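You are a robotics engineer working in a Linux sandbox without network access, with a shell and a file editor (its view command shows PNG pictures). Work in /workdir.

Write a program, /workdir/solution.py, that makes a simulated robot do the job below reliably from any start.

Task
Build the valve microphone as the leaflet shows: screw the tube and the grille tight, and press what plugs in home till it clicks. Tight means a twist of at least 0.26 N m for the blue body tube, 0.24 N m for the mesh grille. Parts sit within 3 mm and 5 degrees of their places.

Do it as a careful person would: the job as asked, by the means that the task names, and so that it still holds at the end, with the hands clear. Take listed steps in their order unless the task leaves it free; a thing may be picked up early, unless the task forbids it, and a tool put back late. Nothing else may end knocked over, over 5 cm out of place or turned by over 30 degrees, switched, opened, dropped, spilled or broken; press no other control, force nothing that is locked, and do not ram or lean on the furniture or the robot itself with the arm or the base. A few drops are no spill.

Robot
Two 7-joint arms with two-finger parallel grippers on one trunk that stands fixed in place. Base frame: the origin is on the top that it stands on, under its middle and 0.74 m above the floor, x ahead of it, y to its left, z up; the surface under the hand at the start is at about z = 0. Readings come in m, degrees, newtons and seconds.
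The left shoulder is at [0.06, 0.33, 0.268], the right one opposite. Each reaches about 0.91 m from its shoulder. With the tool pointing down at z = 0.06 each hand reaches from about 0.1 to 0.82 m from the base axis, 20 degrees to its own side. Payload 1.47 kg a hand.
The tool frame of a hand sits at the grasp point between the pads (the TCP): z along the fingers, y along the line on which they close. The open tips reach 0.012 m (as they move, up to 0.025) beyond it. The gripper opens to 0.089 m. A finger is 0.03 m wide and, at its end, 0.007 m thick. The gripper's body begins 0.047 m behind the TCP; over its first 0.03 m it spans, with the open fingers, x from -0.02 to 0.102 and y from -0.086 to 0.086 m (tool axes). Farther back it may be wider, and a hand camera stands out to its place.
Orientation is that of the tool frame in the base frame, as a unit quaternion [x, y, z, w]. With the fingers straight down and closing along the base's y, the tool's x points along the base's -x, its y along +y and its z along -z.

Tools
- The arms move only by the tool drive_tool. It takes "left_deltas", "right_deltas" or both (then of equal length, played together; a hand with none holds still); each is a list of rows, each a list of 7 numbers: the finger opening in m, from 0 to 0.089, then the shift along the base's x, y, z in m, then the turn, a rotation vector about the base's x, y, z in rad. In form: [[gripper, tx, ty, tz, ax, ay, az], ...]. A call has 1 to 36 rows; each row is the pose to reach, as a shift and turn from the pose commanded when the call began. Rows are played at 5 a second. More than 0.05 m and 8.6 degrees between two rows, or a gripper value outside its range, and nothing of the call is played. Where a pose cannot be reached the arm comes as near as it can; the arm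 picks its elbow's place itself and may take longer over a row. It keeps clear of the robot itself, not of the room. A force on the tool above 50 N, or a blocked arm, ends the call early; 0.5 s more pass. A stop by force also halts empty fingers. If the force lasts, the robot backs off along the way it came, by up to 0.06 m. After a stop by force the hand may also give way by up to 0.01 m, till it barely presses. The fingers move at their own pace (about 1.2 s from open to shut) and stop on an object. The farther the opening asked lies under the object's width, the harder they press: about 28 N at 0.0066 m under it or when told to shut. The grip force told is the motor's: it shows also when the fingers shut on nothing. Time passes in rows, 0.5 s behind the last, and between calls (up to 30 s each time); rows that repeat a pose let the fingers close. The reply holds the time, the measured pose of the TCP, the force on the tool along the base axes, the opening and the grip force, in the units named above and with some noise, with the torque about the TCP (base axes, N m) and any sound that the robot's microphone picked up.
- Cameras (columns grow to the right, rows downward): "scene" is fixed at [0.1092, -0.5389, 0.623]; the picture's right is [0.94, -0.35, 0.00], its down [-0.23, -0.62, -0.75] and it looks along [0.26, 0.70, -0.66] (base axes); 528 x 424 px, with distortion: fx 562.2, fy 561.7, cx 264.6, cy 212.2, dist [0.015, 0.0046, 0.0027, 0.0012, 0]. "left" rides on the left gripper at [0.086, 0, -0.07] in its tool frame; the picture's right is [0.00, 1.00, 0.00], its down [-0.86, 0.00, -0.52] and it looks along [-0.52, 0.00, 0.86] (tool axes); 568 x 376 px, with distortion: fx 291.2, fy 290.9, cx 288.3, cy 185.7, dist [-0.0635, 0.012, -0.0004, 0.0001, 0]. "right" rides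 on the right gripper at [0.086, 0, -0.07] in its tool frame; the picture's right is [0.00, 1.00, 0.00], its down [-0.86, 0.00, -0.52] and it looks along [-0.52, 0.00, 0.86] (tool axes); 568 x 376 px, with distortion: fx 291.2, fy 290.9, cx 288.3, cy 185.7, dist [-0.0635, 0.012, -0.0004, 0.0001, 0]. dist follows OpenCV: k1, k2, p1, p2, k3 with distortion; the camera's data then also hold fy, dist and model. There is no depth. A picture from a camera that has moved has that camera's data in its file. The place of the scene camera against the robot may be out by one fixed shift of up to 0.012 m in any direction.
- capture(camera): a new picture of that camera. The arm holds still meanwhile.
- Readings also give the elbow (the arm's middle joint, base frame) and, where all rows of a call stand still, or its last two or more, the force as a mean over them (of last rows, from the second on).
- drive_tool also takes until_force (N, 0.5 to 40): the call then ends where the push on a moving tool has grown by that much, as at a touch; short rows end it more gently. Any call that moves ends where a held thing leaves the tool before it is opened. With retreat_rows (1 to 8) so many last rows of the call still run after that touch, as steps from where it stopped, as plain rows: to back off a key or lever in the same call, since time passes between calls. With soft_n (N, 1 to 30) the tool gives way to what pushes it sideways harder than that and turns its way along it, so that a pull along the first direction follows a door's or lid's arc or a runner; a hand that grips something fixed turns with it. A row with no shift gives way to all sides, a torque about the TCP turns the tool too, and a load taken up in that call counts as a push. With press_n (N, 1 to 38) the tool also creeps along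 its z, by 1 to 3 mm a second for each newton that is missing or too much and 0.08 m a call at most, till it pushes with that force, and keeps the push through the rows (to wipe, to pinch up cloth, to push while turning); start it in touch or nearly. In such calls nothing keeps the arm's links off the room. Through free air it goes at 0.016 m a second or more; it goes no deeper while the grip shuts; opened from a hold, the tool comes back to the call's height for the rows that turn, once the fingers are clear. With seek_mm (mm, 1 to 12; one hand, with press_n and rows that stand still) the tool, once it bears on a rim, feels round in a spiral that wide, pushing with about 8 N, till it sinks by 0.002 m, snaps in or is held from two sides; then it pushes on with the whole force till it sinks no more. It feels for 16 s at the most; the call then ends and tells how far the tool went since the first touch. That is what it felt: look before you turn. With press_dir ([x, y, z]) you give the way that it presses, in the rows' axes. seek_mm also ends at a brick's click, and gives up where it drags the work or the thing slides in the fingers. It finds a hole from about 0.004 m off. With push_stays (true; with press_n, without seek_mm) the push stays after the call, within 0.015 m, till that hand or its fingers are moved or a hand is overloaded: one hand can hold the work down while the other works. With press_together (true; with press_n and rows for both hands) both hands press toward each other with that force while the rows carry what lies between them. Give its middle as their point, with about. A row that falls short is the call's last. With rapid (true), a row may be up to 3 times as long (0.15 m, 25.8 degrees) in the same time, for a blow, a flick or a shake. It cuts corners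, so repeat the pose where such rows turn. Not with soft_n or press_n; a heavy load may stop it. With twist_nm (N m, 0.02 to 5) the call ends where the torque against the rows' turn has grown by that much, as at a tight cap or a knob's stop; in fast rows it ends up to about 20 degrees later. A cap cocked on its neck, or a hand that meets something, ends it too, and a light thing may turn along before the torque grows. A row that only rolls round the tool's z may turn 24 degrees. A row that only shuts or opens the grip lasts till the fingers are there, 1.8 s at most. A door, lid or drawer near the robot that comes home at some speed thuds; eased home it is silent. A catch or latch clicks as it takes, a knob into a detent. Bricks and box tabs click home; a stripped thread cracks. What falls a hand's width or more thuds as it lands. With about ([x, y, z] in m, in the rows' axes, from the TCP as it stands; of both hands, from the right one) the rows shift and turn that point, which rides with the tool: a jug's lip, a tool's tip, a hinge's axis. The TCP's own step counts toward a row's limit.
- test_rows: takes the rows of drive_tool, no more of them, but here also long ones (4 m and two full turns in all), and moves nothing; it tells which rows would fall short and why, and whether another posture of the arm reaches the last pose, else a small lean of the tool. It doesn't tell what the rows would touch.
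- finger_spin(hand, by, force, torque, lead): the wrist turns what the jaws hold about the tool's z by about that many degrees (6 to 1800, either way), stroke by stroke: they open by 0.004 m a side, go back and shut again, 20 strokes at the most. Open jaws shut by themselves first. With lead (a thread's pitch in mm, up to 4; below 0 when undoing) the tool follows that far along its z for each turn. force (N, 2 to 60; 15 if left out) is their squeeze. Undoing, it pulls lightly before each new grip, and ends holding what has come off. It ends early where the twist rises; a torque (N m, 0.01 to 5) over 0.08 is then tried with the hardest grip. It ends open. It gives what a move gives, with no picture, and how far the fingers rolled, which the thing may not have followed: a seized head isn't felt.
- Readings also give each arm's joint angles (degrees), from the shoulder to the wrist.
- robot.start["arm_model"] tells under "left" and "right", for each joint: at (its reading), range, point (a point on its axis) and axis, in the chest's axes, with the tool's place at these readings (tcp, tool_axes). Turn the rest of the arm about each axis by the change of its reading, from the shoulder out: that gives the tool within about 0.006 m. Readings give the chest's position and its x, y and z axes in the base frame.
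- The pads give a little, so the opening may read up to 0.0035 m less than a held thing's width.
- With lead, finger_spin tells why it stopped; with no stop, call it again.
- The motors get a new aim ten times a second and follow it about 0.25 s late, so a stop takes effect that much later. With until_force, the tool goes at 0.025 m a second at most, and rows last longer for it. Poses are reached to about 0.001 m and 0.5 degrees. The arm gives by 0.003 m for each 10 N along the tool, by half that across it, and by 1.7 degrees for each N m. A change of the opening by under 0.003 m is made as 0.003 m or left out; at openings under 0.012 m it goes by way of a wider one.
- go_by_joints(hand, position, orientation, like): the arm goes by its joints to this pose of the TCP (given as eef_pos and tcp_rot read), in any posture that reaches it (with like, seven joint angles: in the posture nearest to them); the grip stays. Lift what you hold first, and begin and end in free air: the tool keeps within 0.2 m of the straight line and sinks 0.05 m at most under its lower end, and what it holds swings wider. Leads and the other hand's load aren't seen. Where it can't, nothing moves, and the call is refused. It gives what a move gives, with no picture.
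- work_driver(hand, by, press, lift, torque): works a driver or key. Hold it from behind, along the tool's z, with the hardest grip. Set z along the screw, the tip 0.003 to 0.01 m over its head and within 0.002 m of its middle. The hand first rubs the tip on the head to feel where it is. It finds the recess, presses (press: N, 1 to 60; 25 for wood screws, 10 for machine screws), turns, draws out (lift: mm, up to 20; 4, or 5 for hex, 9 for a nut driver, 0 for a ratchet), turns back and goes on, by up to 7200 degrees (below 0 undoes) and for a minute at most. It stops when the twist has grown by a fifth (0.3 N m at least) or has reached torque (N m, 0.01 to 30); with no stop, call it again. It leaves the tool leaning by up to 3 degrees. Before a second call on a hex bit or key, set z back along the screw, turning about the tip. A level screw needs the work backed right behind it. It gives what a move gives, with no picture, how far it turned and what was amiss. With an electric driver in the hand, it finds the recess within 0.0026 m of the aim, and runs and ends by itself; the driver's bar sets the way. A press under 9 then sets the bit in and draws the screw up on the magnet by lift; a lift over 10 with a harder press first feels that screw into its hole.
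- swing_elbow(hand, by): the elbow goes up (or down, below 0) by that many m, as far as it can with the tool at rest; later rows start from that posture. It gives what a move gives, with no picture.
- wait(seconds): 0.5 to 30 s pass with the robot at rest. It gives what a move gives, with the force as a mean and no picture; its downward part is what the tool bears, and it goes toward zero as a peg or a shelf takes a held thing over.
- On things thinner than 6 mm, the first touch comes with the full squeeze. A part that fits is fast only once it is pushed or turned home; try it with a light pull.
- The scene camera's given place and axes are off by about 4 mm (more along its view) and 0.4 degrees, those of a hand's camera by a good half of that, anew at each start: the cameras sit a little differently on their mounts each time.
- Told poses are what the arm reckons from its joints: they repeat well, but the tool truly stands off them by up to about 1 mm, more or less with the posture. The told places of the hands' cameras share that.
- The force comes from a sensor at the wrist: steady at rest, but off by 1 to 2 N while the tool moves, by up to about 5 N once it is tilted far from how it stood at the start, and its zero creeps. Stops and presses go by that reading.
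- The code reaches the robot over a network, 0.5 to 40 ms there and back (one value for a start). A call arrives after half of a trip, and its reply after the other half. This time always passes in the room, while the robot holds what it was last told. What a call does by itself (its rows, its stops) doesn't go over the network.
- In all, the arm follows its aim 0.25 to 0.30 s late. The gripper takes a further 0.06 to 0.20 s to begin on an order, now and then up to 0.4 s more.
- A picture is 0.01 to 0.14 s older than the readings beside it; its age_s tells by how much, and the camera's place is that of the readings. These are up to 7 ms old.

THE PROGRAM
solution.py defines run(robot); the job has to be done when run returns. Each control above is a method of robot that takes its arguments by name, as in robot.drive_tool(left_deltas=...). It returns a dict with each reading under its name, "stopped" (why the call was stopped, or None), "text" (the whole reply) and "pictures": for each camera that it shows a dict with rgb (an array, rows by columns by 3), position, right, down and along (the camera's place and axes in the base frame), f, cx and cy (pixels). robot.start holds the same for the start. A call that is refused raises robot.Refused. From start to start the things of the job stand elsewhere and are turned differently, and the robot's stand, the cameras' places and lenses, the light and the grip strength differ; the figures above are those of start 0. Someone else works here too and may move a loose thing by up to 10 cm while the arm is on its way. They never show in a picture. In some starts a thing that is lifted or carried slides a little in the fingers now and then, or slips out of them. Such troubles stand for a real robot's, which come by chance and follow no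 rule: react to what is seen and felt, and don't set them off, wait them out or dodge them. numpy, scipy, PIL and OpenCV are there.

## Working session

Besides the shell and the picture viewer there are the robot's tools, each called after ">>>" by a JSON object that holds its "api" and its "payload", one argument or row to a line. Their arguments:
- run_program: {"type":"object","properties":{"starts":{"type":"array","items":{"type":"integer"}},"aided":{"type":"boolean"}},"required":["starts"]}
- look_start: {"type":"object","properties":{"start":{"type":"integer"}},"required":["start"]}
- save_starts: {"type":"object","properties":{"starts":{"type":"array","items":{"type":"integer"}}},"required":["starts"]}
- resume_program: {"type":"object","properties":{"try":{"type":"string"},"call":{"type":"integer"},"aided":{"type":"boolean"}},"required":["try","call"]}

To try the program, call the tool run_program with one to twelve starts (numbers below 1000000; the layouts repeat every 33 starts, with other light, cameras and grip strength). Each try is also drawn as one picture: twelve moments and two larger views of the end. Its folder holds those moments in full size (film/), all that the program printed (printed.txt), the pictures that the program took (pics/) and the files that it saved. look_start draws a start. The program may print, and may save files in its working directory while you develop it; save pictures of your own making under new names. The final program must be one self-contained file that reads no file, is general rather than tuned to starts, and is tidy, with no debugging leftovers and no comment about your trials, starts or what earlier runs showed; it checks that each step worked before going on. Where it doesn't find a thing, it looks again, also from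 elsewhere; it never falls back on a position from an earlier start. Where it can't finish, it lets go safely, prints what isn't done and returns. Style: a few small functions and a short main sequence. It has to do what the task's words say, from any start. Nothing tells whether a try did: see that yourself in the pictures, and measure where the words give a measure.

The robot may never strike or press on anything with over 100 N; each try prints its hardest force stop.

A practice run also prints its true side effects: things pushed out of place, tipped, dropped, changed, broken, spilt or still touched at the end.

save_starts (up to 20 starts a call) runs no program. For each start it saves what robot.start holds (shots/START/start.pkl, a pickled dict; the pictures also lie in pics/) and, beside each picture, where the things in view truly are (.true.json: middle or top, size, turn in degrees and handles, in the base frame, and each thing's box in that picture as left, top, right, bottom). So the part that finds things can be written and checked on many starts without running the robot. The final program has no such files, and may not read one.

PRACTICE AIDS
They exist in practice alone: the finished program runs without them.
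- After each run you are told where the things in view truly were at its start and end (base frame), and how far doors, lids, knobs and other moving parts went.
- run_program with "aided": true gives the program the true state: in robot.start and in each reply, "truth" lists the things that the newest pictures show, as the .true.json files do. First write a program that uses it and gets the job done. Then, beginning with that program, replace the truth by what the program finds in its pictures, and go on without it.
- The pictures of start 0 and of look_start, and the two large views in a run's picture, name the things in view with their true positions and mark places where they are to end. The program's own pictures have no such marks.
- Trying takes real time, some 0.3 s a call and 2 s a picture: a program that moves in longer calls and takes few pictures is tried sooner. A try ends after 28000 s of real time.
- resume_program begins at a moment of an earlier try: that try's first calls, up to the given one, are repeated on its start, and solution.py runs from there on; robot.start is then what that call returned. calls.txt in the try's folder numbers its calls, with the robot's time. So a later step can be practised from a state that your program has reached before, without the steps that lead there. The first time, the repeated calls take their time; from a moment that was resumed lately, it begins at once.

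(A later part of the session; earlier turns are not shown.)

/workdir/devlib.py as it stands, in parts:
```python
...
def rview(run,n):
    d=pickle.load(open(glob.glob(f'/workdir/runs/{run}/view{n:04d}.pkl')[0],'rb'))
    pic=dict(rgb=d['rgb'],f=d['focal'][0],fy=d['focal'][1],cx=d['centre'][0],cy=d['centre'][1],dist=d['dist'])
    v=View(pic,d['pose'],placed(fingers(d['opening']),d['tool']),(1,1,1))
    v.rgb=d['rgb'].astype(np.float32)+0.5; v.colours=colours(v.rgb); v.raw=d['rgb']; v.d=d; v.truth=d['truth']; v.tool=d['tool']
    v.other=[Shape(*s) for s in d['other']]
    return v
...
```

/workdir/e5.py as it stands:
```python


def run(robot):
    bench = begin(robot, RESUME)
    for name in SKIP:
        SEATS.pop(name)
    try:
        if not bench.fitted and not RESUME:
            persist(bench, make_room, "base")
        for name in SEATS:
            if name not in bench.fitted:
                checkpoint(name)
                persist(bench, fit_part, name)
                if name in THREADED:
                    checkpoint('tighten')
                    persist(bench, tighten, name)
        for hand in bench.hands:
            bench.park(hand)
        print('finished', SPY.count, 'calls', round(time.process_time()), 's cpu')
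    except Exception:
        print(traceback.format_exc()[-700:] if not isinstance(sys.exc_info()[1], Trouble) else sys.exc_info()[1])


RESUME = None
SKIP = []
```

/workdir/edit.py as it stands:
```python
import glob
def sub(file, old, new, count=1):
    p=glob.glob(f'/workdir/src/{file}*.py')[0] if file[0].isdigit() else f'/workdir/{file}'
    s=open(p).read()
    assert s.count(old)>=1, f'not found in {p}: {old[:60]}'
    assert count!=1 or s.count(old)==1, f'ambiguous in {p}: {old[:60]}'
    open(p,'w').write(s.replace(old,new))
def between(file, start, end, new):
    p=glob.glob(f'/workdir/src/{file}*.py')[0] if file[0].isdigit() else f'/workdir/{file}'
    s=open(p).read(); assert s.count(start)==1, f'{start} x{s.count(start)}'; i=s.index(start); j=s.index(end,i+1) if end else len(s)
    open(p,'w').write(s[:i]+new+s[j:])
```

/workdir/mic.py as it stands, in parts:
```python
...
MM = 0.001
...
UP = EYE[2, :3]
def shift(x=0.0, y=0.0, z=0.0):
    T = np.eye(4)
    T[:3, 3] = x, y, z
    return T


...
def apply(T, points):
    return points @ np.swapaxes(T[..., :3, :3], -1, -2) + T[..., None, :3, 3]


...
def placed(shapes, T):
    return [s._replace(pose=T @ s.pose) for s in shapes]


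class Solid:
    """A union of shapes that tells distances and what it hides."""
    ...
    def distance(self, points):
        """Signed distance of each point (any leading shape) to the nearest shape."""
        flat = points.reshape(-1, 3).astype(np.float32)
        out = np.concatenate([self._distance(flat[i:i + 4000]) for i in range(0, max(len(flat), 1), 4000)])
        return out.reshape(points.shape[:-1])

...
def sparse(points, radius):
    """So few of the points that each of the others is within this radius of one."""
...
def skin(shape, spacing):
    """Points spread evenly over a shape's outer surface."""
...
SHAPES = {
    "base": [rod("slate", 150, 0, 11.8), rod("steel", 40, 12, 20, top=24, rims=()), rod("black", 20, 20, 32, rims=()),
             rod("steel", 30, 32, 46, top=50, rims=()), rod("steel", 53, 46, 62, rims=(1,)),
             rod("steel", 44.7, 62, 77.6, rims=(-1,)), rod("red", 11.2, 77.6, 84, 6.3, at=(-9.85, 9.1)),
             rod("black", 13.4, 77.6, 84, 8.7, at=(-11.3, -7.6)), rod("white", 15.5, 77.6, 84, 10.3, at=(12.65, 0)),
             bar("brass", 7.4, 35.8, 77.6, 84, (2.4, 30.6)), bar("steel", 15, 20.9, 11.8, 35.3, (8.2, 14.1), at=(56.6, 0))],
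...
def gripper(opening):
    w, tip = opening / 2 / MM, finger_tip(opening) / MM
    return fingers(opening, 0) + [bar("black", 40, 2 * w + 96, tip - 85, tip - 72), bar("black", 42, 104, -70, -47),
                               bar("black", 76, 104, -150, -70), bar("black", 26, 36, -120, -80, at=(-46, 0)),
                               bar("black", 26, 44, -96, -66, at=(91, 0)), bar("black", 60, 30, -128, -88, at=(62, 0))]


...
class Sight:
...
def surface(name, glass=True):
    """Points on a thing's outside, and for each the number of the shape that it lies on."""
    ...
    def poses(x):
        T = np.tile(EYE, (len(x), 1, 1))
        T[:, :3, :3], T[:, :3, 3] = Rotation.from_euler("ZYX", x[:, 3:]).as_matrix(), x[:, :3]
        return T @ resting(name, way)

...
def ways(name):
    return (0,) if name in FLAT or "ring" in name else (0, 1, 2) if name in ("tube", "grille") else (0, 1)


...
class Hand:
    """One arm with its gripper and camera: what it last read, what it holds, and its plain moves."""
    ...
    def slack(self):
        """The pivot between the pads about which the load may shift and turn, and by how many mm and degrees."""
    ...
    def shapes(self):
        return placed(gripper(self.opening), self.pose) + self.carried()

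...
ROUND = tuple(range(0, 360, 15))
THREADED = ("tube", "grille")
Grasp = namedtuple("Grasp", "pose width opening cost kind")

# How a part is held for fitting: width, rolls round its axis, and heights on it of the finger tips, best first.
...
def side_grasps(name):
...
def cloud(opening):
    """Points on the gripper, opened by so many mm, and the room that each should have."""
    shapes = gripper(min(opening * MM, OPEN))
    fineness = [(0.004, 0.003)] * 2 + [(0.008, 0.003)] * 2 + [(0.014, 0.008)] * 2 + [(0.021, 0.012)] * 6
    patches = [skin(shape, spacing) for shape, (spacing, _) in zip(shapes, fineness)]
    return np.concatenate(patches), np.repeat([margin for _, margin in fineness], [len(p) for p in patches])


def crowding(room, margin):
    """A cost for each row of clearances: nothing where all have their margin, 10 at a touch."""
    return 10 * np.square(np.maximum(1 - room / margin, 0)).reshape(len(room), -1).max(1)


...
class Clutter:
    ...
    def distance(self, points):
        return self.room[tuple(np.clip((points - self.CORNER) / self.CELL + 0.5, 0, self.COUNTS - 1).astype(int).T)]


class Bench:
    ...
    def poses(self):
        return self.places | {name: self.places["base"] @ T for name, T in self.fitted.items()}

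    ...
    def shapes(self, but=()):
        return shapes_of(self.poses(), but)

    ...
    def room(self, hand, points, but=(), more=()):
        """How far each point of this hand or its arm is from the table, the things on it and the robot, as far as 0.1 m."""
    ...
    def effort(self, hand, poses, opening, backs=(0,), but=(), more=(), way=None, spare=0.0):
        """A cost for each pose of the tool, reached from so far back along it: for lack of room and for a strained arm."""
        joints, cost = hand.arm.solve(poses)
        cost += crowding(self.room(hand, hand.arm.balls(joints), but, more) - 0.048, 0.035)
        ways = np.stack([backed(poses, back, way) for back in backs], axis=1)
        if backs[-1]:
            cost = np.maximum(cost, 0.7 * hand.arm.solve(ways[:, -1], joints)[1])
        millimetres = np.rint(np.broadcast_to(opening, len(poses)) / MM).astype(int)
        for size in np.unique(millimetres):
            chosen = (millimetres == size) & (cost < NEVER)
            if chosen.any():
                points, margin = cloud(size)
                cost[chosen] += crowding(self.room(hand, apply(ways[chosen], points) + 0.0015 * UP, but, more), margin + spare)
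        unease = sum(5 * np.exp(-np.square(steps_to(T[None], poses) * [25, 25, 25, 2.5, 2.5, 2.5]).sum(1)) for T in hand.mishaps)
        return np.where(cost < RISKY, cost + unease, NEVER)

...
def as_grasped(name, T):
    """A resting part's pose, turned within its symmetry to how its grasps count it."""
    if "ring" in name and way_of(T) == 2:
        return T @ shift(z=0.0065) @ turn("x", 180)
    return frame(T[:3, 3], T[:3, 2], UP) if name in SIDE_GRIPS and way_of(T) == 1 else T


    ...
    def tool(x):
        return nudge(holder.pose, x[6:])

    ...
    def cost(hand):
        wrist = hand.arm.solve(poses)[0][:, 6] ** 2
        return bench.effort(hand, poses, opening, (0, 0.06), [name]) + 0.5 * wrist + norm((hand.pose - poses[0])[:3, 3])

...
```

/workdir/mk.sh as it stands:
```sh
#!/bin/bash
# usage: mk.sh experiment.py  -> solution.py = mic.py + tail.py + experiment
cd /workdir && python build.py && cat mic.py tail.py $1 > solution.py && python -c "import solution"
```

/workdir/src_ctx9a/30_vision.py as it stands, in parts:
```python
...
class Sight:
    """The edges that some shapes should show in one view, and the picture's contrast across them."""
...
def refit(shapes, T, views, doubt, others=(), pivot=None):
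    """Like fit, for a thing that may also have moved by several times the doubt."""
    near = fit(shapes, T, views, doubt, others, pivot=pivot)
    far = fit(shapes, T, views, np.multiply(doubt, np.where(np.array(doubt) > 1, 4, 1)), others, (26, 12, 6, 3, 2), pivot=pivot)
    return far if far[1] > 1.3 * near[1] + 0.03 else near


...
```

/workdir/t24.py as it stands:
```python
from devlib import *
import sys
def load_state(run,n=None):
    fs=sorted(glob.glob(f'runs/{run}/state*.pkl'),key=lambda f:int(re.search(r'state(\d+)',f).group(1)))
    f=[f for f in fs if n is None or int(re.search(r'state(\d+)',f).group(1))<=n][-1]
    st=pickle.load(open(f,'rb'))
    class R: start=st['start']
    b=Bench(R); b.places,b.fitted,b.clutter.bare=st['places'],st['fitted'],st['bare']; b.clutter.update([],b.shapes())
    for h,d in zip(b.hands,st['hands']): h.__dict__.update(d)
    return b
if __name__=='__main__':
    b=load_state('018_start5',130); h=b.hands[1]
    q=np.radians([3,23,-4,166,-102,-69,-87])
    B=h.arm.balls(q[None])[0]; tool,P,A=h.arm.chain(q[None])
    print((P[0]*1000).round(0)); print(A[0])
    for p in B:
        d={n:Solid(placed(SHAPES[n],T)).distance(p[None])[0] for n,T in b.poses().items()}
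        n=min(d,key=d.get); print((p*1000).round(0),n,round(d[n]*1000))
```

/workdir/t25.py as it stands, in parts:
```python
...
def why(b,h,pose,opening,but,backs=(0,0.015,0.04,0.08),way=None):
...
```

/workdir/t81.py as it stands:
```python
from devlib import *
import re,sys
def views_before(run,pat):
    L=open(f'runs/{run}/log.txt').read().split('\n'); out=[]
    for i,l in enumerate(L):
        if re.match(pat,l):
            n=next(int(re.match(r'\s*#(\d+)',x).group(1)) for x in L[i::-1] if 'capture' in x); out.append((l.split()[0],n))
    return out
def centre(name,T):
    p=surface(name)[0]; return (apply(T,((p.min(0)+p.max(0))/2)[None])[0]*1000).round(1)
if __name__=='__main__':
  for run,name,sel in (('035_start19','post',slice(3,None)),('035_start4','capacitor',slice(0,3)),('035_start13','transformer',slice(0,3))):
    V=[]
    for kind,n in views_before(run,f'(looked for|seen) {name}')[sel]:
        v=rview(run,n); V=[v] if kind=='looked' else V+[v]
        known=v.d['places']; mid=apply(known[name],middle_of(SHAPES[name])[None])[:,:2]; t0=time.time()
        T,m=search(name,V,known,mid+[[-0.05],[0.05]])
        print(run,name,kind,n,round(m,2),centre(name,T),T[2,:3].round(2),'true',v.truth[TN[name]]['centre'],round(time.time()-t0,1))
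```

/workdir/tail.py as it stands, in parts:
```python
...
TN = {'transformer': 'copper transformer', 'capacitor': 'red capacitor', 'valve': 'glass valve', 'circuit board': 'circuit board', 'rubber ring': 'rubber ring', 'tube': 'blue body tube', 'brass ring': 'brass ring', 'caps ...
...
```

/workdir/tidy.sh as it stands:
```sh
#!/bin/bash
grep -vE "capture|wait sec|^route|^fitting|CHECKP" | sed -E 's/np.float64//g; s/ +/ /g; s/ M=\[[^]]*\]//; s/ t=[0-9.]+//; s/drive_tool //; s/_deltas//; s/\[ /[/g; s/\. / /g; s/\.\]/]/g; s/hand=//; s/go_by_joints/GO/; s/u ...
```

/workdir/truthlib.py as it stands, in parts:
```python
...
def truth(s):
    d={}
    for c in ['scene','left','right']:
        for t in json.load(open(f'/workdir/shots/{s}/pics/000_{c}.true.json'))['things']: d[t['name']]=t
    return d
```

View /workdir/runs/037_start25/film.png

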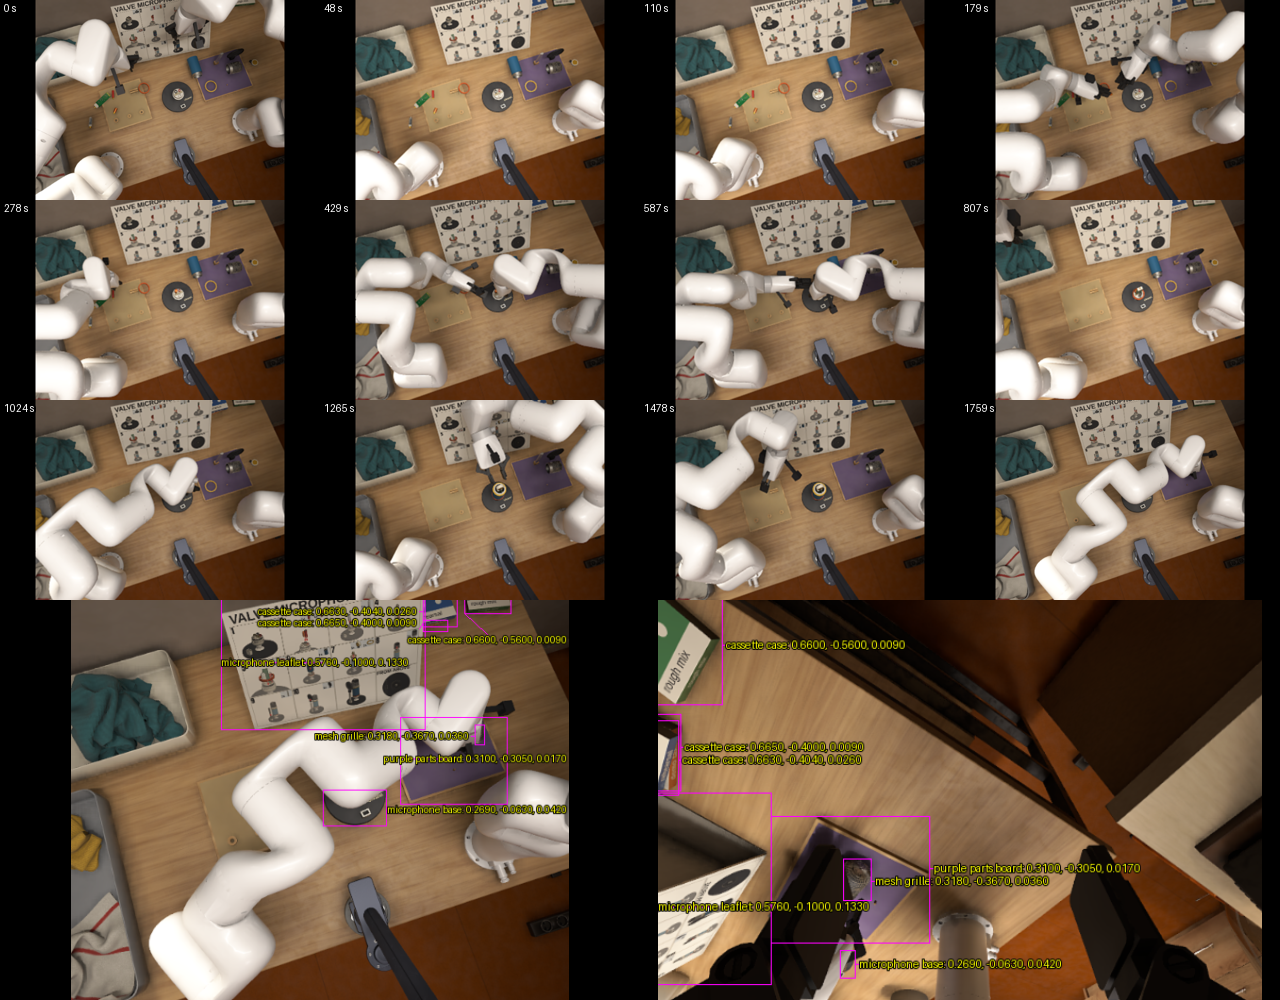

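```bash
cd /workdir && export OMP_NUM_THREADS=1 OPENBLAS_NUM_THREADS=1; cat > t82.py <<'EOF'
from t25 import *
mic.RISKY=1e9
for run in sys.argv[1:]:
    b=load_state(run); name='grille'
    n=sorted(int(f[-8:-4]) for f in glob.glob(f'runs/{run}/view*.pkl'))[-1]; b.places[name]=rview(run,n).d['places'][name]
    T=as_grasped(name,b.places[name]); print(run,T[:3,3],T[:3,2])
    gs=side_grasps(name); P=T@np.array([g.pose for g in gs]); O=np.array([g.opening for g in gs])
    lean=np.round(np.degrees(np.arcsin(P[:,2,1]*np.sign(P[:,0,1])))/15)*15
    for h in b.hands:
        for l in (-15,0,15,30,45,60):
            ok=np.flatnonzero((lean==l)&(P[:,2,2]<-0.35))
            c=b.effort(h,P[ok],O[ok],(0,0.015,0.04,0.08),[name])+[gs[k].cost for k in ok]; k=ok[c.argmin()]
            print(h.side,l,round(c.min(),1),gs[k].kind,round(gs[k].cost,1),why(b,h,P[k],O[k],[name]))
EOF
python t82.py 037_start25 037_start15; sed -n 36,60p src/20_parts.py
```

```text
037_start25 [ 0.32 -0.34  0.04] [-0.08 -1.    0.02]
left -15 17.6 (54, 102) 1.5 strain 0.0; pop screen 9.7 at [ 17. -44. -25.]; post 14.0 at [-20. -30. -59.]; post/arm 2.1
left 0 12.0 (54, -102) 2.3 strain 0.0; pop screen 2.5 at [-10.  42. -47.]; post 9.3 at [ 29.  42. -70.]
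left 15 17.5 (54, 102) 2.8 strain 0.0; pop screen 2.9 at [ 17. -62. -25.]; post 10.0 at [-17. -62. -42.]
left 30 36.1 (54, -114) 5.4 strain 3.6; purple board 13.6 at [ 13. -35.  21.]; post 4.0 at [ 10.  77. -57.]; tube/arm 0.9; brass ring/arm 0.8; capsule/arm 0.7; mast/arm 2.9
left 45 105.1 (54, -102) 2.0 strain 0.3; purple board 55.2 at [  4. -41.  17.]; table 0.4 at [ 13. -39.  19.]; mast/arm 17.2
left 60 95.0 (54, 114) 3.6 strain 0.9; purple board 57.7 at [-13.  38.   3.]; table 42.8 at [ -8.  68. -24.]; mast/arm 17.7
right -15 17.6 (54, -102) 1.5 strain 0.0; pop screen 9.7 at [-17.  44. -25.]; post 14.0 at [ 20.  30. -59.]; post/arm 2.1
right 0 9.6 (54, -90) 1.3 strain 1.5; pop screen 6.8 at [-10.  45. -51.]; post 4.7 at [ 38.  42. -80.]
right 15 17.6 (54, 102) 2.8 strain 4.8; pop screen 2.9 at [ 17. -62. -25.]; post 10.0 at [-17. -62. -42.]
right 30 10.4 (54, -102) 2.7 strain 6.2
right 45 105.3 (54, -66) 3.5 strain 8.4; purple board 2.8 at [-13. -41.  17.]
right 60 102.0 (54, -114) 2.0 strain 100.0; purple board 58.1 at [-15. -35.  17.]; table 108.4 at [ 13. -41.  17.]
037_start15 [ 0.32 -0.35  0.04] [ 0.1  1.  -0. ]
left -15 48.3 (54, -78) 1.0 strain 0.0; pop screen 46.7 at [ 13. -33. -19.]; post 11.6 at [ -38.  -21. -100.]; post/arm 0.4
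left 0 10.8 (54, -78) 2.1 strain 0.0; pop screen 7.5 at [ 10. -45. -51.]; post 7.3 at [-38. -42. -80.]
left 15 22.9 (54, -66) 2.6 strain 1.4; pop screen 15.9 at [  8. -59. -15.]; post 1.0 at [-20. -67. -58.]
left 30 46.2 (54, -66) 2.2 strain 3.1; purple board 2.1 at [-13.  39.  19.]; pop screen 2.0 at [ -8. -62. -17.]; mast/arm 9.2
left 45 114.3 (54, 78) 1.2 strain 0.3; purple board 57.4 at [ 15. -39.  17.]; mast/arm 18.4
left 60 101.6 (54, 102) 1.0 strain 0.8; purple board 58.2 at [  8. -33.  17.]; table 62.0 at [-13. -41.  17.]; mast/arm 41.3
right -15 46.7 (54, -90) 0.6 strain 0.0; pop screen 46.0 at [ 13. -38.  -5.]; post 10.5 at [-46. -18. -90.]
right 0 10.6 (54, -78) 2.1 strain 1.0; pop screen 7.5 at [ 10. -45. -51.]; post 7.3 at [-38. -42. -80.]
right 15 20.4 (54, -78) 2.9 strain 4.8; pop screen 12.7 at [  8. -59. -15.]
right 30 10.9 (54, -78) 2.0 strain 6.3
right 45 66.3 (54, -66) 4.2 strain 6.9; purple board 1.2 at [-13.  38.  19.]; mast/arm 50.6
right 60 111.7 (54, -114) 2.0 strain 100.0; purple board 58.2 at [-8. 41. 17.]; table 109.1 at [13. 41. 17.]


def finger_tip(opening):
    """How far beyond the TCP the finger tips stand; they swing on links of 55 mm."""
    return np.sqrt(0.055 ** 2 - (opening / 2 - 0.009) ** 2) - 0.030


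def fingers(opening, rounding=1.7):
    """The two finger tips, as short as their rounded corners make them look, then the thicker parts behind them."""
    w, tip = opening / 2 / MM, finger_tip(opening) / MM
    slabs = ((29.4, 0.1, 7.6, 40, rounding), (33, 3, 13, 40, 14), (34, 3, 37, 70, 36))
    return [bar("black", wide, outer - inner, tip - back, tip - front, at=(0, side * (w + (inner + outer) / 2)), rims=(1,))
            for wide, inner, outer, back, front in slabs for side in (-1, 1)]


def gripper(opening):
    w, tip = opening / 2 / MM, finger_tip(opening) / MM
    return fingers(opening, 0) + [bar("black", 40, 2 * w + 96, tip - 85, tip - 72), bar("black", 42, 104, -70, -47),
                               bar("black", 76, 104, -150, -70), bar("black", 26, 36, -120, -80, at=(-46, 0)),
                               bar("black", 26, 44, -96, -66, at=(91, 0)), bar("black", 60, 30, -128, -88, at=(62, 0))]


CAMERA = frame([0.0857, 0, -0.0711], [-0.517, 0, 0.856], [0, 1, 0])
```

```bash
cd /workdir && export OMP_NUM_THREADS=1 OPENBLAS_NUM_THREADS=1; cat > t83.py <<'EOF'
from t25 import *
for run,ns in (('037_start25',(862,924)),('037_start15',(828,889))):
  for n in ns:
    v=rview(run,n); P=v.d['places']; G=Solid(gripper(v.d['opening']))
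    for name in ('post','pop screen'):
        pts=apply(P[name],np.concatenate([skin(s,0.002) for s in SHAPES[name]]))
        out=[]
        for dz in (0,2,5,10,20,30):
            q=apply(inv(v.tool@shift(z=dz*MM)),pts); d=G.distance(q); out.append(f'{d.min()*1000:.1f}@{(q[d.argmin()]*1000).round()}')
        print(run,n,name,(P[name][:3,3]*1000).round(1),v.truth[TN[name]]['centre'],*out)
print(len(cloud(61)[0]))
EOF
python t83.py
```

```text
037_start25 862 post [ 370.2 -297.6    8.3] [0.37, -0.297, 0.072] 19.9@[ 44.  43. -51.] 18.0@[ 44.  43. -53.] 15.2@[ 44.  43. -56.] 10.8@[ 44.  43. -61.] 4.9@[ 43.  43. -70.] 4.9@[ 43.  43. -80.]
037_start25 862 pop screen [ 370.6 -381.     8.8] [0.37, -0.38, 0.062] -7.7@[ -9.  53. -23.] -9.0@[ -8.  53. -24.] -10.8@[ -6.  53. -26.] -13.0@[ -3.  53. -28.] -15.7@[  1.  49. -32.] -14.0@[  3.  53. -34.]
037_start25 924 post [ 369.8 -297.6    8. ] [0.37, -0.297, 0.072] 21.3@[-44. -43. -50.] 19.4@[-44. -43. -52.] 16.5@[-44. -43. -55.] 12.0@[-44. -43. -60.] 5.1@[-43. -43. -69.] 4.9@[-43. -43. -70.]
037_start25 924 pop screen [ 369.8 -380.6    8.1] [0.37, -0.38, 0.062] -7.3@[ 10. -54. -23.] -8.1@[  8. -53. -23.] -9.8@[  6. -53. -25.] -12.1@[  5. -53. -29.] -16.3@[ -0. -50. -33.] -13.8@[  2. -47. -31.]
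037_start15 828 post [ 369.8 -296.6    8.9] [0.37, -0.297, 0.072] 4.1@[-38. -49. -66.] 2.1@[-38. -49. -68.] -0.5@[-36. -49. -71.] -3.2@[-35. -43. -74.] -3.2@[-35. -43. -84.] -3.2@[-35. -43. -94.]
037_start15 828 pop screen [ 370.7 -379.8    9.2] [0.371, -0.38, 0.062] -10.5@[  6. -56. -26.] -11.6@[  5. -55. -28.] -13.0@[  2. -53. -28.] -15.9@[  1. -51. -32.] -15.0@[ -0. -48. -30.] -15.3@[  0. -48. -32.]
037_start15 889 post [ 370.4 -296.5    8.7] [0.37, -0.297, 0.072] 4.5@[ 38.  49. -66.] 2.5@[ 38.  49. -68.] -0.2@[ 37.  49. -70.] -2.8@[ 35.  43. -74.] -2.8@[ 35.  43. -84.] -2.8@[ 35.  43. -94.]
037_start15 889 pop screen [ 370.5 -379.7    8.9] [0.371, -0.38, 0.062] -10.4@[ -7.  56. -27.] -11.9@[ -5.  54. -27.] -13.5@[ -3.  54. -29.] -16.3@[ -1.  50. -32.] -15.9@[  0.  49. -32.] -16.1@[  0.  49. -32.]
780
```

```bash
cd /workdir && export OMP_NUM_THREADS=1 OPENBLAS_NUM_THREADS=1; grep -n -A8 "^def sparse\|^def apply\|    def distance" src/10_geometry.py | head -60; python tr.py 037_start19 7 "TROUBLE" 12 190 | ./tidy.sh 190 | cut -c1-190 | head -50
```

```text
46:def apply(T, points):
47-    return points @ np.swapaxes(T[..., :3, :3], -1, -2) + T[..., None, :3, 3]
48-
49-
50-def unit(v):
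51-    return np.asarray(v) / (norm(v, axis=-1, keepdims=True) + 1e-12)
52-
53-
54-Shape = namedtuple("Shape", "paint pose half bore round taper rims")
--
87:    def distance(self, points):
88-        """Signed distance of each point (any leading shape) to the nearest shape."""
89-        flat = points.reshape(-1, 3).astype(np.float32)
90-        out = np.concatenate([self._distance(flat[i:i + 4000]) for i in range(0, max(len(flat), 1), 4000)])
91-        return out.reshape(points.shape[:-1])
92-
93-    def _distance(self, points):
94-        x, y, z = (self.axes @ points.T + self.origin).reshape(3, len(self.round), -1)
95-        radius = np.sqrt(x * x + y * y)
--
160:def sparse(points, radius):
161-    """So few of the points that each of the others is within this radius of one."""
162-    kept, gaps = [], np.full(len(points), np.inf)
163-    while gaps.max() > radius:
164-        kept.append(points[gaps.argmax()])
165-        gaps = np.minimum(gaps, norm(points - kept[-1], axis=1))
166-    return np.array(kept)
167-
168-
----- 037_start19
 #146 GO left -> p=[385.5 209.1 178.3] F=[0.4 -0.3 0.3] w=33.7 g=0.1 q=[17 8 0 116 4 90 6] dq=0 
in hand transformer 0.25 c=[288.8 225.4 108.7] tilt=1.2 c=[288.6 224.9 109.2] tilt=0.4 0.17 TRUE [289 227 112] tilt=1 yaw=-111.0
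relate transformer [0.3 0.65 0.42 0.46] [1.56 -0.06 -0.68] [0.02 0.32 0 ] [0.45 -1.42 -0.26] [-0.22 0.28 0.16] [2.15 -0.55 -0.22] c=[289.1 226.4 110 ] tilt=0.2 TRUE [289 227 112] tilt=1 yaw=
 #149 right=2x[2.9 -0.19 -2.54 -0.79 0.23 -0.08 0.22] -> p=[288.3 222 138.3] F=[0.1 0.2 -0.9] w=13.9 g=27.3 
 #150 right=2x[2.9 -0.39 -0.34 -6.79 -0.41 0.03 0.21] uf=4 -> p=[287.7 222.5 130.8] F=[0.1 0.2 -0.9] w=13.9 g=27.4 
in hand transformer 0.19 c=[288.5 224.1 103.2] tilt=1.0 c=[288.7 224.6 102.6] tilt=0.2 0.23 TRUE [288 225 104] tilt=1 yaw=-111.0
relate transformer [0.24 0.65 0.15 0.44] [-0.53 0.01 -0.45] [-0.02 -0.98 -0 ] [-0.08 0.23 0.31] [-0.13 0.09 0.03] [2.09 -0.6 0.03] c=[288.5 223.9 103 ] tilt=1.0 TRUE [288 225 104] tilt=1 yaw
TROUBLE the transformer or the base doesn't show where it should
----- 037_start19
 #272 GO left -> p=[198.8 421.4 120 ] F=[1.9 -0.1 1.3] w=22.8 g=0.1 q=[-52 -19 -1 157 14 79 153] dq=0 
 #273 GO left -> p=[195.7 447.2 119.9] F=[1.5 0.1 1.1] w=22.8 g=0.1 q=[-63 -20 2 158 17 77 67] dq=0 
 #274 GO left -> p=[187.1 476.2 120.2] F=[1.2 0.2 1.3] w=22.8 g=0.1 q=[-74 -22 4 158 20 74 -19] dq=1 
 #275 GO left -> p=[186.9 475.9 117.9] F=[1.3 0.2 1 ] w=22.8 g=0.1 q=[-74 -22 4 159 20 74 -19] dq=1 
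moved capacitor 0.07 c=[202.5 419.1 19.5] tilt=28.7 TRUE [209 434 6] tilt=90 yaw=-1.0
 #278 left=2x[22.5 -1.28 5.41 8.31 0 0 0 ] uf=8 -> p=[185.4 481.6 126.9] F=[1.3 0.2 0.9] w=22.8 g=0.0 
TROUBLE the capacitor is not where it was
----- 037_start19
choices capacitor ('left', (10.37), 8.4, 'loose', 43)
 #333 left=7x[54.6 -24.88 -0.76 -43.83 0.92 -0.14 0.03] uf=8 -> p=[229.8 432.2 56 ] F=[1.2 0 0.6] w=54.7 g=0.0 
seen capacitor 0.81 0.82 3 c=[209.9 433 5.2] tilt=89.7 c=[209.9 433.1 5.2] tilt=90.0 TRUE [209 434 6] tilt=90 yaw=-1.0
 #336 left=2x[54.6 -5.31 0.69 -8.24 -0.05 0.35 0.09] uf=8 -> p=[224.7 432.8 48.6] F=[1.2 0 0.8] w=54.7 g=0.1 
 #337 left=12x[54.6 -10 0.21 -17.96 -0.31 -0.37 0.04] uf=3.5 -> p=[217.2 433.3 36 ] F=[0.7 -0.1 1.6] w=54.7 g=0.0 stopped in row 10 (left hand): FORCE
 #338 left=3x[54.6 1.13 -0.01 1.95 0 0 0 ] -> p=[218.8 433.1 37.1] F=[1.1 0.1 0.6] w=54.7 g=0.1 
 #339 left=3x[31.6 0 0 0 0 0 0 ] -> p=[218.8 433.1 38 ] F=[1.08 -0.06 0.76] w=32.0 g=0.0 
TROUBLE the fingers did not close on the capacitor as they should
----- 037_start19
 #574 GO right -> p=[381 160.9 319.4] F=[1.6 -0.7 -1.5] w=15.6 g=24.8 q=[37 12 4 101 54 68 120] dq=2 
 #575 GO right -> p=[334.8 182 310.7] F=[1.2 -0.1 -1.3] w=15.6 g=24.4 q=[45 14 4 94 40 72 64] dq=2 
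 #576 GO right -> p=[301.3 194.1 304.9] F=[1.1 0.3 -1.3] w=15.6 g=24.7 q=[52 16 4 88 26 75 8] dq=2 
 #577 GO right -> p=[277.7 204.4 306.9] F=[0.9 0.8 -1.6] w=15.6 g=25.0 q=[59 19 5 81 12 80 -49] dq=4 
 #578 GO right -> p=[263.1 217.1 319.8] F=[1 0.9 -1.8] w=15.6 g=24.3 q=[70 22 0 74 -0 84 -106] dq=0 
 #579 GO right -> p=[262.8 217.3 308.7] F=[1 0.9 -1.7] w=15.6 g=24.8 q=[69 21 0 76 -0 82 -106] dq=0 
 #580 right=13x[5 1.21 0.66 -119.9 0.08 -0.08 0.1 ] uf=8 -> p=[263.4 217.7 245.8] F=[1 1.2 -1.8] w=15.6 g=24.4 right hand out of reach, approached as far as the arm can: row 7 (row 
TROUBLE the right arm did not get where it should
----- 037_start19
 #1392 left=4x[0 -0.15 0.07 -0.76 -0 0.03 -0 ] -> p=[218.8 201.6 122.6] F=[-0.42 0.14 -1.43] w=8.0 g=28.1 
 #1393 left=4x[0 -0.13 0.08 -0.76 -0 0.03 -0 ] -> p=[219 201.5 121.5] F=[-0.41 0.1 -1.29] w=8.0 g=28.2 
 #1394 left=4x[0 -0.13 0.07 -0.76 -0 0.03 -0 ] -> p=[219 201.5 121.5] F=[-0.42 0.12 -1.22] w=8.0 g=27.6 
 #1395 left=4x[0 -0.13 0.08 -0.76 -0 0.03 -0 ] -> p=[219.1 201.3 120.8] F=[-0.54 -0.32 0.65] w=8.0 g=27.5 
pressed post 2.02 -5.62 c=[221.6 222.8 71.7] tilt=0.1 TRUE [222 239 76] tilt=15 yaw=83.0
 #1396 left=4x[0 0.07 -0.18 0.31 -0.02 -0.02 -0.01] -> p=[219.1 201.4 120.7] F=[-0.48 -0.21 0.69] w=8.0 g=27.8 
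 #1397 left=4x[0 0.08 -0.15 0.32 -0.01 -0.02 -0 ] -> p=[219.1 201.5 120.8] F=[-0.48 0.22 -0.34] w=8.0 g=27.9 
TROUBLE the post did not click home
----- 037_start19
 #1485 left=4x[0 -0.05 0.04 -0.29 -0 0.02 0 ] -> p=[218.3 203.4 123.3] F=[-0.38 0.13 -1.38] w=8.0 g=27.9 
 #1486 left=4x[0 -0.05 0.04 -0.29 -0 0.02 0 ] -> p=[218.3 203.4 123.3] F=[-0.41 0.15 -1.36] w=8.0 g=27.9 
 #1487 left=4x[0 -0.05 0.05 -0.29 -0 0.02 0 ] -> p=[218.6 203.3 122.3] F=[-0.43 0.15 -1.33] w=8.0 g=28.2 
 #1488 left=4x[0 -0.16 0.06 -0.79 -0.01 0.04 -0 ] -> p=[218.6 203.3 122.3] F=[-0.45 0.18 -1.29] w=8.0 g=28.0 
 #1489 left=4x[0 -0.16 0.07 -0.79 -0.01 0.05 -0 ] -> p=[217.9 204.1 121.1] F=[-0.34 0.16 -1.25] w=8.0 g=27.8 
```

```bash
cd /workdir && export OMP_NUM_THREADS=1 OPENBLAS_NUM_THREADS=1; cat > ed_d.py <<'EOF'
from edit import *
sub('60','''        millimetres = np.rint(np.broadcast_to(opening, len(poses)) / MM).astype(int)
''','''        millimetres = np.rint(np.broadcast_to(opening, len(poses)) / MM).astype(int)
        slim = np.concatenate([[UP]] + [apply(T, studs(name)) for name, T in self.places.items() if name in SLIM and name not in but])
        slim = slim[KDTree(poses[:, :3, 3]).query(slim)[0] < 0.2]
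''')
sub('60','''                cost[chosen] += crowding(self.room(hand, apply(ways[chosen], points) + 0.0015 * UP, but, more), margin + spare)
''','''                lack = crowding(self.room(hand, apply(ways[chosen], points) + 0.0015 * UP, but, more), margin + spare)
                if len(slim):
                    lack = np.maximum(lack, crowding(Solid(gripper(size * MM)).distance(apply(inv(ways[chosen]), slim)), 0.006))
                cost[chosen] += lack
''')
sub('55','''def crowding(room, margin):''','''@cache
def studs(name):
    return sparse(surface(name)[0], 0.005)


def crowding(room, margin):''')
sub('55','''THREADED = ("tube", "grille")
''','''THREADED = ("tube", "grille")
SLIM = ("circuit board", "post", "pop screen")  # these could pass between the points that stand for the gripper
''')
EOF
python ed_d.py && ./mk.sh e5.py && python t82.py 037_start25 037_start15 | grep -v "45\|60"; n=$(grep -n "CHECKPOINT.* post" runs/037_start19/log.txt | head -1 | cut -d: -f1); sed -n "$n,\$p" runs/037_start19/log.txt | grep -v "^  #\|^route" | head -40 | ./tidy.sh 260
```

```text
037_start25 [ 0.32 -0.34  0.04] [-0.08 -1.    0.02]
left -15 100.4 (54, 90) 0.0 strain 100.0; pop screen 46.6 at [ 13. -33.  17.]; post 12.8 at [-38. -21. -80.]; post/arm 0.4
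left 0 72.5 (54, -102) 2.3 strain 0.0; pop screen 10.8 at [-12.  46. -16.]; post 15.9 at [ 17.  44. -42.]
left 15 36.9 (54, 102) 3.2 strain 0.0; pop screen 4.2 at [ 17. -59. -24.]; post 13.7 at [-20. -67. -58.]
left 30 36.1 (54, -114) 5.4 strain 3.6; purple board 13.6 at [ 13. -35.  21.]; post 4.0 at [ 10.  77. -57.]; tube/arm 0.9; brass ring/arm 0.8; capsule/arm 0.7; mast/arm 2.9
right 0 73.3 (54, -102) 2.3 strain 0.9; pop screen 10.8 at [-12.  46. -16.]; post 15.9 at [ 17.  44. -42.]
right 15 36.9 (54, 102) 3.2 strain 4.8; pop screen 4.2 at [ 17. -59. -24.]; post 13.7 at [-20. -67. -58.]
right 30 10.4 (54, -102) 2.7 strain 6.2
037_start15 [ 0.32 -0.35  0.04] [ 0.1  1.  -0. ]
left -15 67.2 (54, -78) 2.0 strain 0.0; pop screen 46.9 at [ 13. -41. -11.]; post 14.0 at [-38. -21. -80.]
left 0 103.4 (54, -66) 3.3 strain 0.0; pop screen 18.4 at [-12. -46.  -8.]; post 13.4 at [-38. -42. -80.]
left 15 62.3 (54, -66) 5.0 strain 1.4; pop screen 19.4 at [ -8. -58. -15.]; post 2.3 at [-20. -66. -57.]
left 30 46.2 (54, -66) 2.2 strain 3.1; purple board 2.1 at [-13.  39.  19.]; pop screen 2.0 at [ -8. -62. -17.]; mast/arm 9.2
right -15 67.2 (54, 78) 2.0 strain 0.0; pop screen 46.9 at [-13.  41. -11.]; post 14.0 at [ 38.  21. -80.]
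right 0 101.1 (54, -90) 0.6 strain 1.5; pop screen 13.0 at [ 10. -52. -58.]; post 1.4 at [-38. -42. -80.]
right 15 52.9 (54, 90) 3.9 strain 5.6; pop screen 15.0 at [ -8.  66. -23.]
right 30 11.7 (54, -78) 2.5 strain 6.3
choices post ('left', (7.58), 2.17, (7.8, 45), 8) ('right', (8.55), 0.0, (13.9, 0), 14)
vantage left 1.86 [-0.06 -0.07 0.19] 0.04
looked for post 0.52 c=[370.5 -47.4 71.1] tilt=0.5 TRUE [370 -47 72] tilt=0 yaw=-90.0
choices post ('left', (7.61), 2.17, (7.8, 45), 8) ('right', (8.55), 0.0, (13.9, 0), 14)
seen post 0.77 0.71 2 c=[370 -47.8 70.9] tilt=0.2 c=[369.8 -47.4 71 ] tilt=0.2 TRUE [370 -47 72] tilt=0 yaw=-90.0
choices post ('left', (7.62), 2.17, (7.8, 45), 8)
seen post 0.74 0.82 3 c=[369.9 -47.8 70.9] tilt=0.2 c=[369.7 -47.5 70.9] tilt=0.2 TRUE [370 -47 72] tilt=0 yaw=-90.0
in hand post 0.58 c=[369.6 -40.8 103.3] tilt=6.8 c=[370 -47.7 104.2] tilt=0.2 0.00 TRUE [371 -47 106] tilt=0 yaw=-90.0
seat post [8.25 100 ]
vantage right 3.63 [0.18 -0.22 0.06] 0.00
in hand post 0.37 c=[222.3 214.4 109 ] tilt=6.5 c=[222.9 221.2 108.9] tilt=0.4 0.24 TRUE [223 229 113] tilt=7 yaw=85.0
relate post [0.43 0.41 0.2 0.59] [0.13 -0.09 -0.45] [-0.13 -0.81 -0.12] [-1.76 -1.97 0.37] [0.12 -0.1 0.45] [0.85 -1.46 0.08] c=[222.3 213.4 109.4] tilt=7.3 TRUE [223 229 113] tilt=7 yaw=85.0
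in hand post 0.41 c=[221.8 219.4 105 ] tilt=1.4 c=[221.2 220.6 104 ] tilt=0.3 0.32 TRUE [222 235 109] tilt=14 yaw=84.0
relate post [0.52 0.42 0.36 0.6 ] [0.32 -0.15 -0.3 ] [0.09 0.05 -0.03] [0.23 0.58 0.6 ] [-0.12 -0.02 0.22] [0.81 -1.15 0.36] c=[221.6 219.4 105.5] tilt=1.3 TRUE [222 235 109] tilt=14 yaw=84.0
entered post -1.59 c=[222.1 222 75.7] tilt=0.1 TRUE [223 238 80] tilt=15 yaw=83.0
sought post 0 59 -1.59 c=[222.1 222 75.7] tilt=0.1 TRUE [223 238 80] tilt=15 yaw=83.0
pressed post 2.02 -5.62 c=[221.6 222.8 71.7] tilt=0.1 TRUE [222 239 76] tilt=15 yaw=83.0
TROUBLE the post did not click home
found beige board 0.49 c=[327.5 429.2 10.4] tilt=0.0 TRUE [327 430 11] tilt=0 yaw=-86.0
found purple board 0.56 c=[307.8 -55.8 16.5] tilt=0.0 TRUE [310 -55 17] tilt=0 yaw=-90.0
found base 0.40 c=[277.8 213.6 42.7] tilt=0.2 TRUE [277 216 42] tilt=0 yaw=-98.0
found pop screen 0.71 c=[368.4 -130.6 61.5] tilt=0.2 TRUE [370 -130 62] tilt=0 yaw=-90.0
seat post [15.65 100 ]
vantage right 4.05 [0.09 -0.11 0.12] 0.00
in hand post 0.38 c=[220 218.6 109.9] tilt=2.2 c=[221.4 221.7 110.2] tilt=0.2 0.14 TRUE [223 239 114] tilt=17 yaw=82.0
relate post [0.44 0.42 0.11 0.62] [-0.46 -0.14 0.08] [0.13 -0.74 0.24] [-0.09 0.31 -0.07] [-0.01 -0.05 0.3 ] [0.04 -0.32 0.98] c=[219.5 217.9 109.5] tilt=3.0 TRUE [223 239 114] tilt=17 yaw=82.0
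in hand post 0.44 c=[222.2 220.7 104.3] tilt=3.4 c=[221.5 223.3 104.5] tilt=0.3 0.23 TRUE [225 244 110] tilt=20 yaw=82.0
relate post [0.52 0.45 0.18 0.61] [0.51 0.02 -0.37] [-0.1 1.15 -0.14] [-0.83 0.44 -0.02] [-0.07 -0.24 0.25] [-0.29 -0.3 0.67] c=[222.4 221.5 104.9] tilt=2.4 TRUE [225 244 110] tilt=20 yaw=82.0
entered post -1.00 c=[222 223.7 76.4] tilt=0.4 TRUE [224 246 83] tilt=22 yaw=82.0
sought post 0 59 -1.00 c=[222 223.7 76.4] tilt=0.4 TRUE [224 246 83] tilt=22 yaw=82.0
pressed post 0.25 -5.20 c=[220.7 223.9 72.2] tilt=0.4 TRUE [223 246 78] tilt=22 yaw=82.0
TROUBLE the post did not click home
TROUBLE the post slipped from the fingers
```

```bash
cd /workdir && export OMP_NUM_THREADS=1 OPENBLAS_NUM_THREADS=1; cat > t84.py <<'EOF'
from t81 import *
run=sys.argv[1]; name=sys.argv[2]; ims=[]
for kind,n in views_before(run,f'in hand {name}')[:int(sys.argv[3])]:
    v=rview(run,n); d=v.d
    if d['load']==name:
        T=d['tool']@d['held']; im=cv2.resize(v.raw[...,::-1].copy(),None,fx=1.6,fy=1.6,interpolation=cv2.INTER_CUBIC); im=(255*(im/255.)**0.7).astype(np.uint8); ims.append(im.copy())
        s=Sight(v,SHAPES[name],inv(v.pose)@T,v.fingers,2)
        for p in s.at: cv2.circle(im,(int(p[0]*1.6),int(p[1]*1.6)),1,(0,255,0),-1)
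        class H: pass
        h=Hand.__new__(Hand); h.held=d['held']; h.load=name; h.opening=d['opening']; h.pose=d['tool']
        pivot,doubt=h.slack()
        T2,found=refit(placed(SHAPES[name],h.held),h.pose,[v],doubt,h.shapes()[:8],pivot)
        s=Sight(v,SHAPES[name],inv(v.pose)@T2@h.held,v.fingers,2)
        for p in s.at: cv2.circle(im,(int(p[0]*1.6),int(p[1]*1.6)),1,(0,0,255),-1)
        ims.append(im); print(n,found,pivot[:3,3]*1000,centre(name,T2@h.held))
cv2.imwrite('v/a.png',np.hstack([i[:,150:750] for i in ims[:2]]))
EOF
python t84.py 037_start19 post 1; sed -n '/^class Sight/,$p' src/30_vision.py
```

```text
1356 0.580216119694468 [10.54 -0.   18.91] [369.6 -41.  103.2]
class Sight:
    """The edges that some shapes should show in one view, and the picture's contrast across them."""

    def __init__(self, view, shapes, to_camera, screen, reach):
        eye = inv(to_camera)[:3, 3]
        lines = [outline(s, eye, 4 * norm(s.pose[:3, 3] - eye) / view.focal[0]) for s in shapes]
        owner = np.repeat(np.arange(len(shapes)), [line.shape[1] for line in lines])
        points, way, inward = np.concatenate(lines, axis=1)
        at, ahead, inside = (view.pixels(apply(to_camera, points + 1e-4 * d)) for d in (0, way, inward))
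        keep = view.shows(at, 3)
        opaque = [s for s in shapes + placed(screen, inv(to_camera) @ inv(view.pose)) if s.paint != "glass"]
        keep[keep] = ~Solid(opaque).hides(points[keep], eye)
        along = unit(ahead - at)[keep]
        normal = along @ [[0, 1], [-1, 0]]
        self.view, self.points, self.at, self.owner = view, points[keep], at[keep], owner[keep]
        self.normal = normal * np.where((normal * (inside - at)[keep]).sum(1) > 0, -1, 1)[:, None]
        self.offsets = np.arange(-reach, reach + 0.1, 0.5)
        self.contrast = np.zeros((0, len(self.offsets)))
        if keep.any():
            self.contrast = self._contrast([s.paint for s in shapes], along)

    def _contrast(self, paints, along):
        offsets = np.arange(self.offsets[0] - 4, self.offsets[-1] + 4.1, 0.5)
        line = self.at[:, None] + offsets[:, None] * self.normal[:, None]
        strip = line + np.array([-1.2, 0, 1.2])[:, None, None, None] * along[:, None]
        rgb = sample(self.view.rgb, strip).mean(0)[:, 6:-6]
        change, level = rgb[:, 4:] - rgb[:, :-4], (rgb[:, 4:] + rgb[:, :-4]) / 2 + 10
        shading = unit(level) * (change * unit(level)).sum(2, keepdims=True)
        contrast = norm(2.5 * (change - shading) + shading, axis=2) / (cv2.blur(norm(level, axis=2), (9, 1)) + 30)
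        for k in np.unique(self.owner):
            like = cv2.blur(sample(self.view.likeness(paints[k]), strip[:, self.owner == k]).mean(0), (5, 1))
            within, beyond = 0.3 + 0.7 * like[:, 4:-12], 1 - 0.7 * like[:, 14:-2]
            contrast[self.owner == k] *= 1.5 if paints[k] == "mirror" else within * beyond / beyond.max(1, keepdims=True)
        return contrast * sample(self.view.fresh, line[:, 8:-8])

    def slide(self, to_camera):
        """How many pixels each edge point has moved outward if the shapes stand at this pose."""
        return ((self.view.pixels(apply(to_camera, self.points)) - self.at) * self.normal).sum(1)


def align(targets, doubt, reaches=(8, 3, 2), ties=None):
    """Fits unknowns of the given standard deviations so that edges lie where the pictures show them.

    Each target is (view, shapes, a function from the unknowns to the shapes' pose in the camera, other shapes
    in the way); ties(unknowns) should come near zero too. Returns the unknowns and each target's share of edges found."""
    doubt = np.asarray(doubt, float)
    x, identity = np.zeros(len(doubt)), np.eye(len(doubt))
    for reach in reaches:
        sights = [Sight(view, shapes, pose(x * doubt), screen, reach + 1) for view, shapes, pose, screen in targets]
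        contrast = np.concatenate([s.contrast for s in sights])
        if len(contrast) < 6:
            return x * doubt, np.zeros(len(targets))
        owner = np.repeat(np.eye(len(targets)), [len(s.at) for s in sights], axis=0)
        J = np.concatenate([np.array([s.slide(t[2]((x + 0.01 * e) * doubt)) for e in identity]).T / 0.01
                            for s, t in zip(sights, targets)])
        step = np.r_[best_overlap(J, contrast, x, reach) if reach > 3 else 0 * x, np.zeros(len(targets))]
        J = np.c_[J, SWELL * owner]
        slack, K = np.zeros(1), np.zeros((1, len(step)))
        if ties and reach <= 3:
            slack = ties(x * doubt)
            K = np.array([(ties((x + 0.05 * e) * doubt) - slack) / 0.05 for e in identity] + [0 * slack] * len(targets)).T
        for blur in (1.5, 1.0, 0.7, 0.7):
            offset, strength = nearest_edges(contrast, sights[0].offsets, J @ step, blur)
            weight, hold = strength / (1 + ((offset - J @ step) / blur) ** 2) ** 2, 1 / (1 + ((slack + K @ step) / 4) ** 2)
            step = np.linalg.solve(J.T * weight @ J + K.T * hold @ K + np.eye(len(step)),
                                   J.T @ (weight * offset) - K.T @ (hold * slack) - np.r_[x, np.zeros(len(targets))])
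        x = x + step[:len(x)]
    return x * doubt, (strength * np.exp(-(offset - J @ step) ** 2 / 1.5)) @ owner / (owner.sum(0) + 6 / len(targets))


def best_overlap(J, contrast, x, reach):
    """A random search for the step that lays the most edge points on contrast."""
    random = np.random.default_rng(0)
    rows = random.permutation(len(J))[:400]
    table = cv2.GaussianBlur(contrast[rows] / (contrast[rows] + 0.15), (7, 1), 1.5)
    table[:, [0, -1]] = np.median(table, axis=1, keepdims=True)
    J, middle = J[rows], table.shape[1] // 2
    gains, ways = np.linalg.eigh(J.T @ J / len(J))
    scale = ways * np.minimum(1.2, 0.4 * reach / np.sqrt(np.abs(gains) + 1e-9))
    steps = np.zeros((1, len(x)))
    for width, keep in ((1, 40), (0.4, 20), (0.2, 8), (0.1, 1)):
        parents = steps[random.integers(len(steps), size=1000)]
        steps = np.r_[steps, parents + width * random.normal(size=parents.shape) @ scale.T]
        columns = np.clip(np.rint(2 * steps @ J.T).astype(int) + middle, 0, 2 * middle)
        merit = table[np.arange(len(J)), columns].mean(1) - 0.002 * ((x + steps) ** 2).sum(1)
        steps = steps[np.argsort(-merit)[:keep]]
    return steps[0]


def nearest_edges(contrast, offsets, expected, blur):
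    """For each edge point the offset of the best peak of contrast near the expected one, and its strength."""
    left, middle, right = contrast[:, :-2], contrast[:, 1:-1], contrast[:, 2:]
    peaks = offsets[1:-1] + 0.25 * np.clip((left - right) / np.minimum(left - 2 * middle + right, -1e-9), -1, 1)
    strength = np.where((middle >= left) & (middle > right), middle ** 2 / (middle ** 2 + 0.1 ** 2), 0)
    best = (strength * np.exp(-0.5 * ((peaks - expected[:, None]) / (1.5 * blur)) ** 2)).argmax(1)
    rows = np.arange(len(best))
    return peaks[rows, best], strength[rows, best]


def fit(shapes, T, views, doubt, others=(), reaches=(8, 3, 2), ties=None, pivot=None):
    """The pose near T at which the shapes match the views, and the share of their edges found.

    The doubt holds three shifts in mm and three turns in degrees, about the shapes' middle or the pivot."""
    pivot = shift(*middle_of(shapes)) if pivot is None else pivot
    targets = [(v, shapes, lambda x, back=inv(v.pose): back @ T @ about(pivot, x), v.fingers + list(others)) for v in views]
    x, found = align(targets, spans(doubt), reaches, ties and (lambda x: ties(T @ about(pivot, x))))
    return T @ about(pivot, x), found @ found / (found.sum() + 1e-9)


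def refit(shapes, T, views, doubt, others=(), pivot=None):
    """Like fit, for a thing that may also have moved by several times the doubt."""
    near = fit(shapes, T, views, doubt, others, pivot=pivot)
    far = fit(shapes, T, views, np.multiply(doubt, np.where(np.array(doubt) > 1, 4, 1)), others, (26, 12, 6, 3, 2), pivot=pivot)
    return far if far[1] > 1.3 * near[1] + 0.03 else near


def spans(*doubts):
    return np.concatenate([np.r_[np.array(d[:3]) * MM, np.radians(d[3:])] for d in doubts]) + 1e-7


def middle_of(shapes):
    return np.average([s.pose[:3, 3] for s in shapes], axis=0, weights=[s.half.prod() for s in shapes])
```

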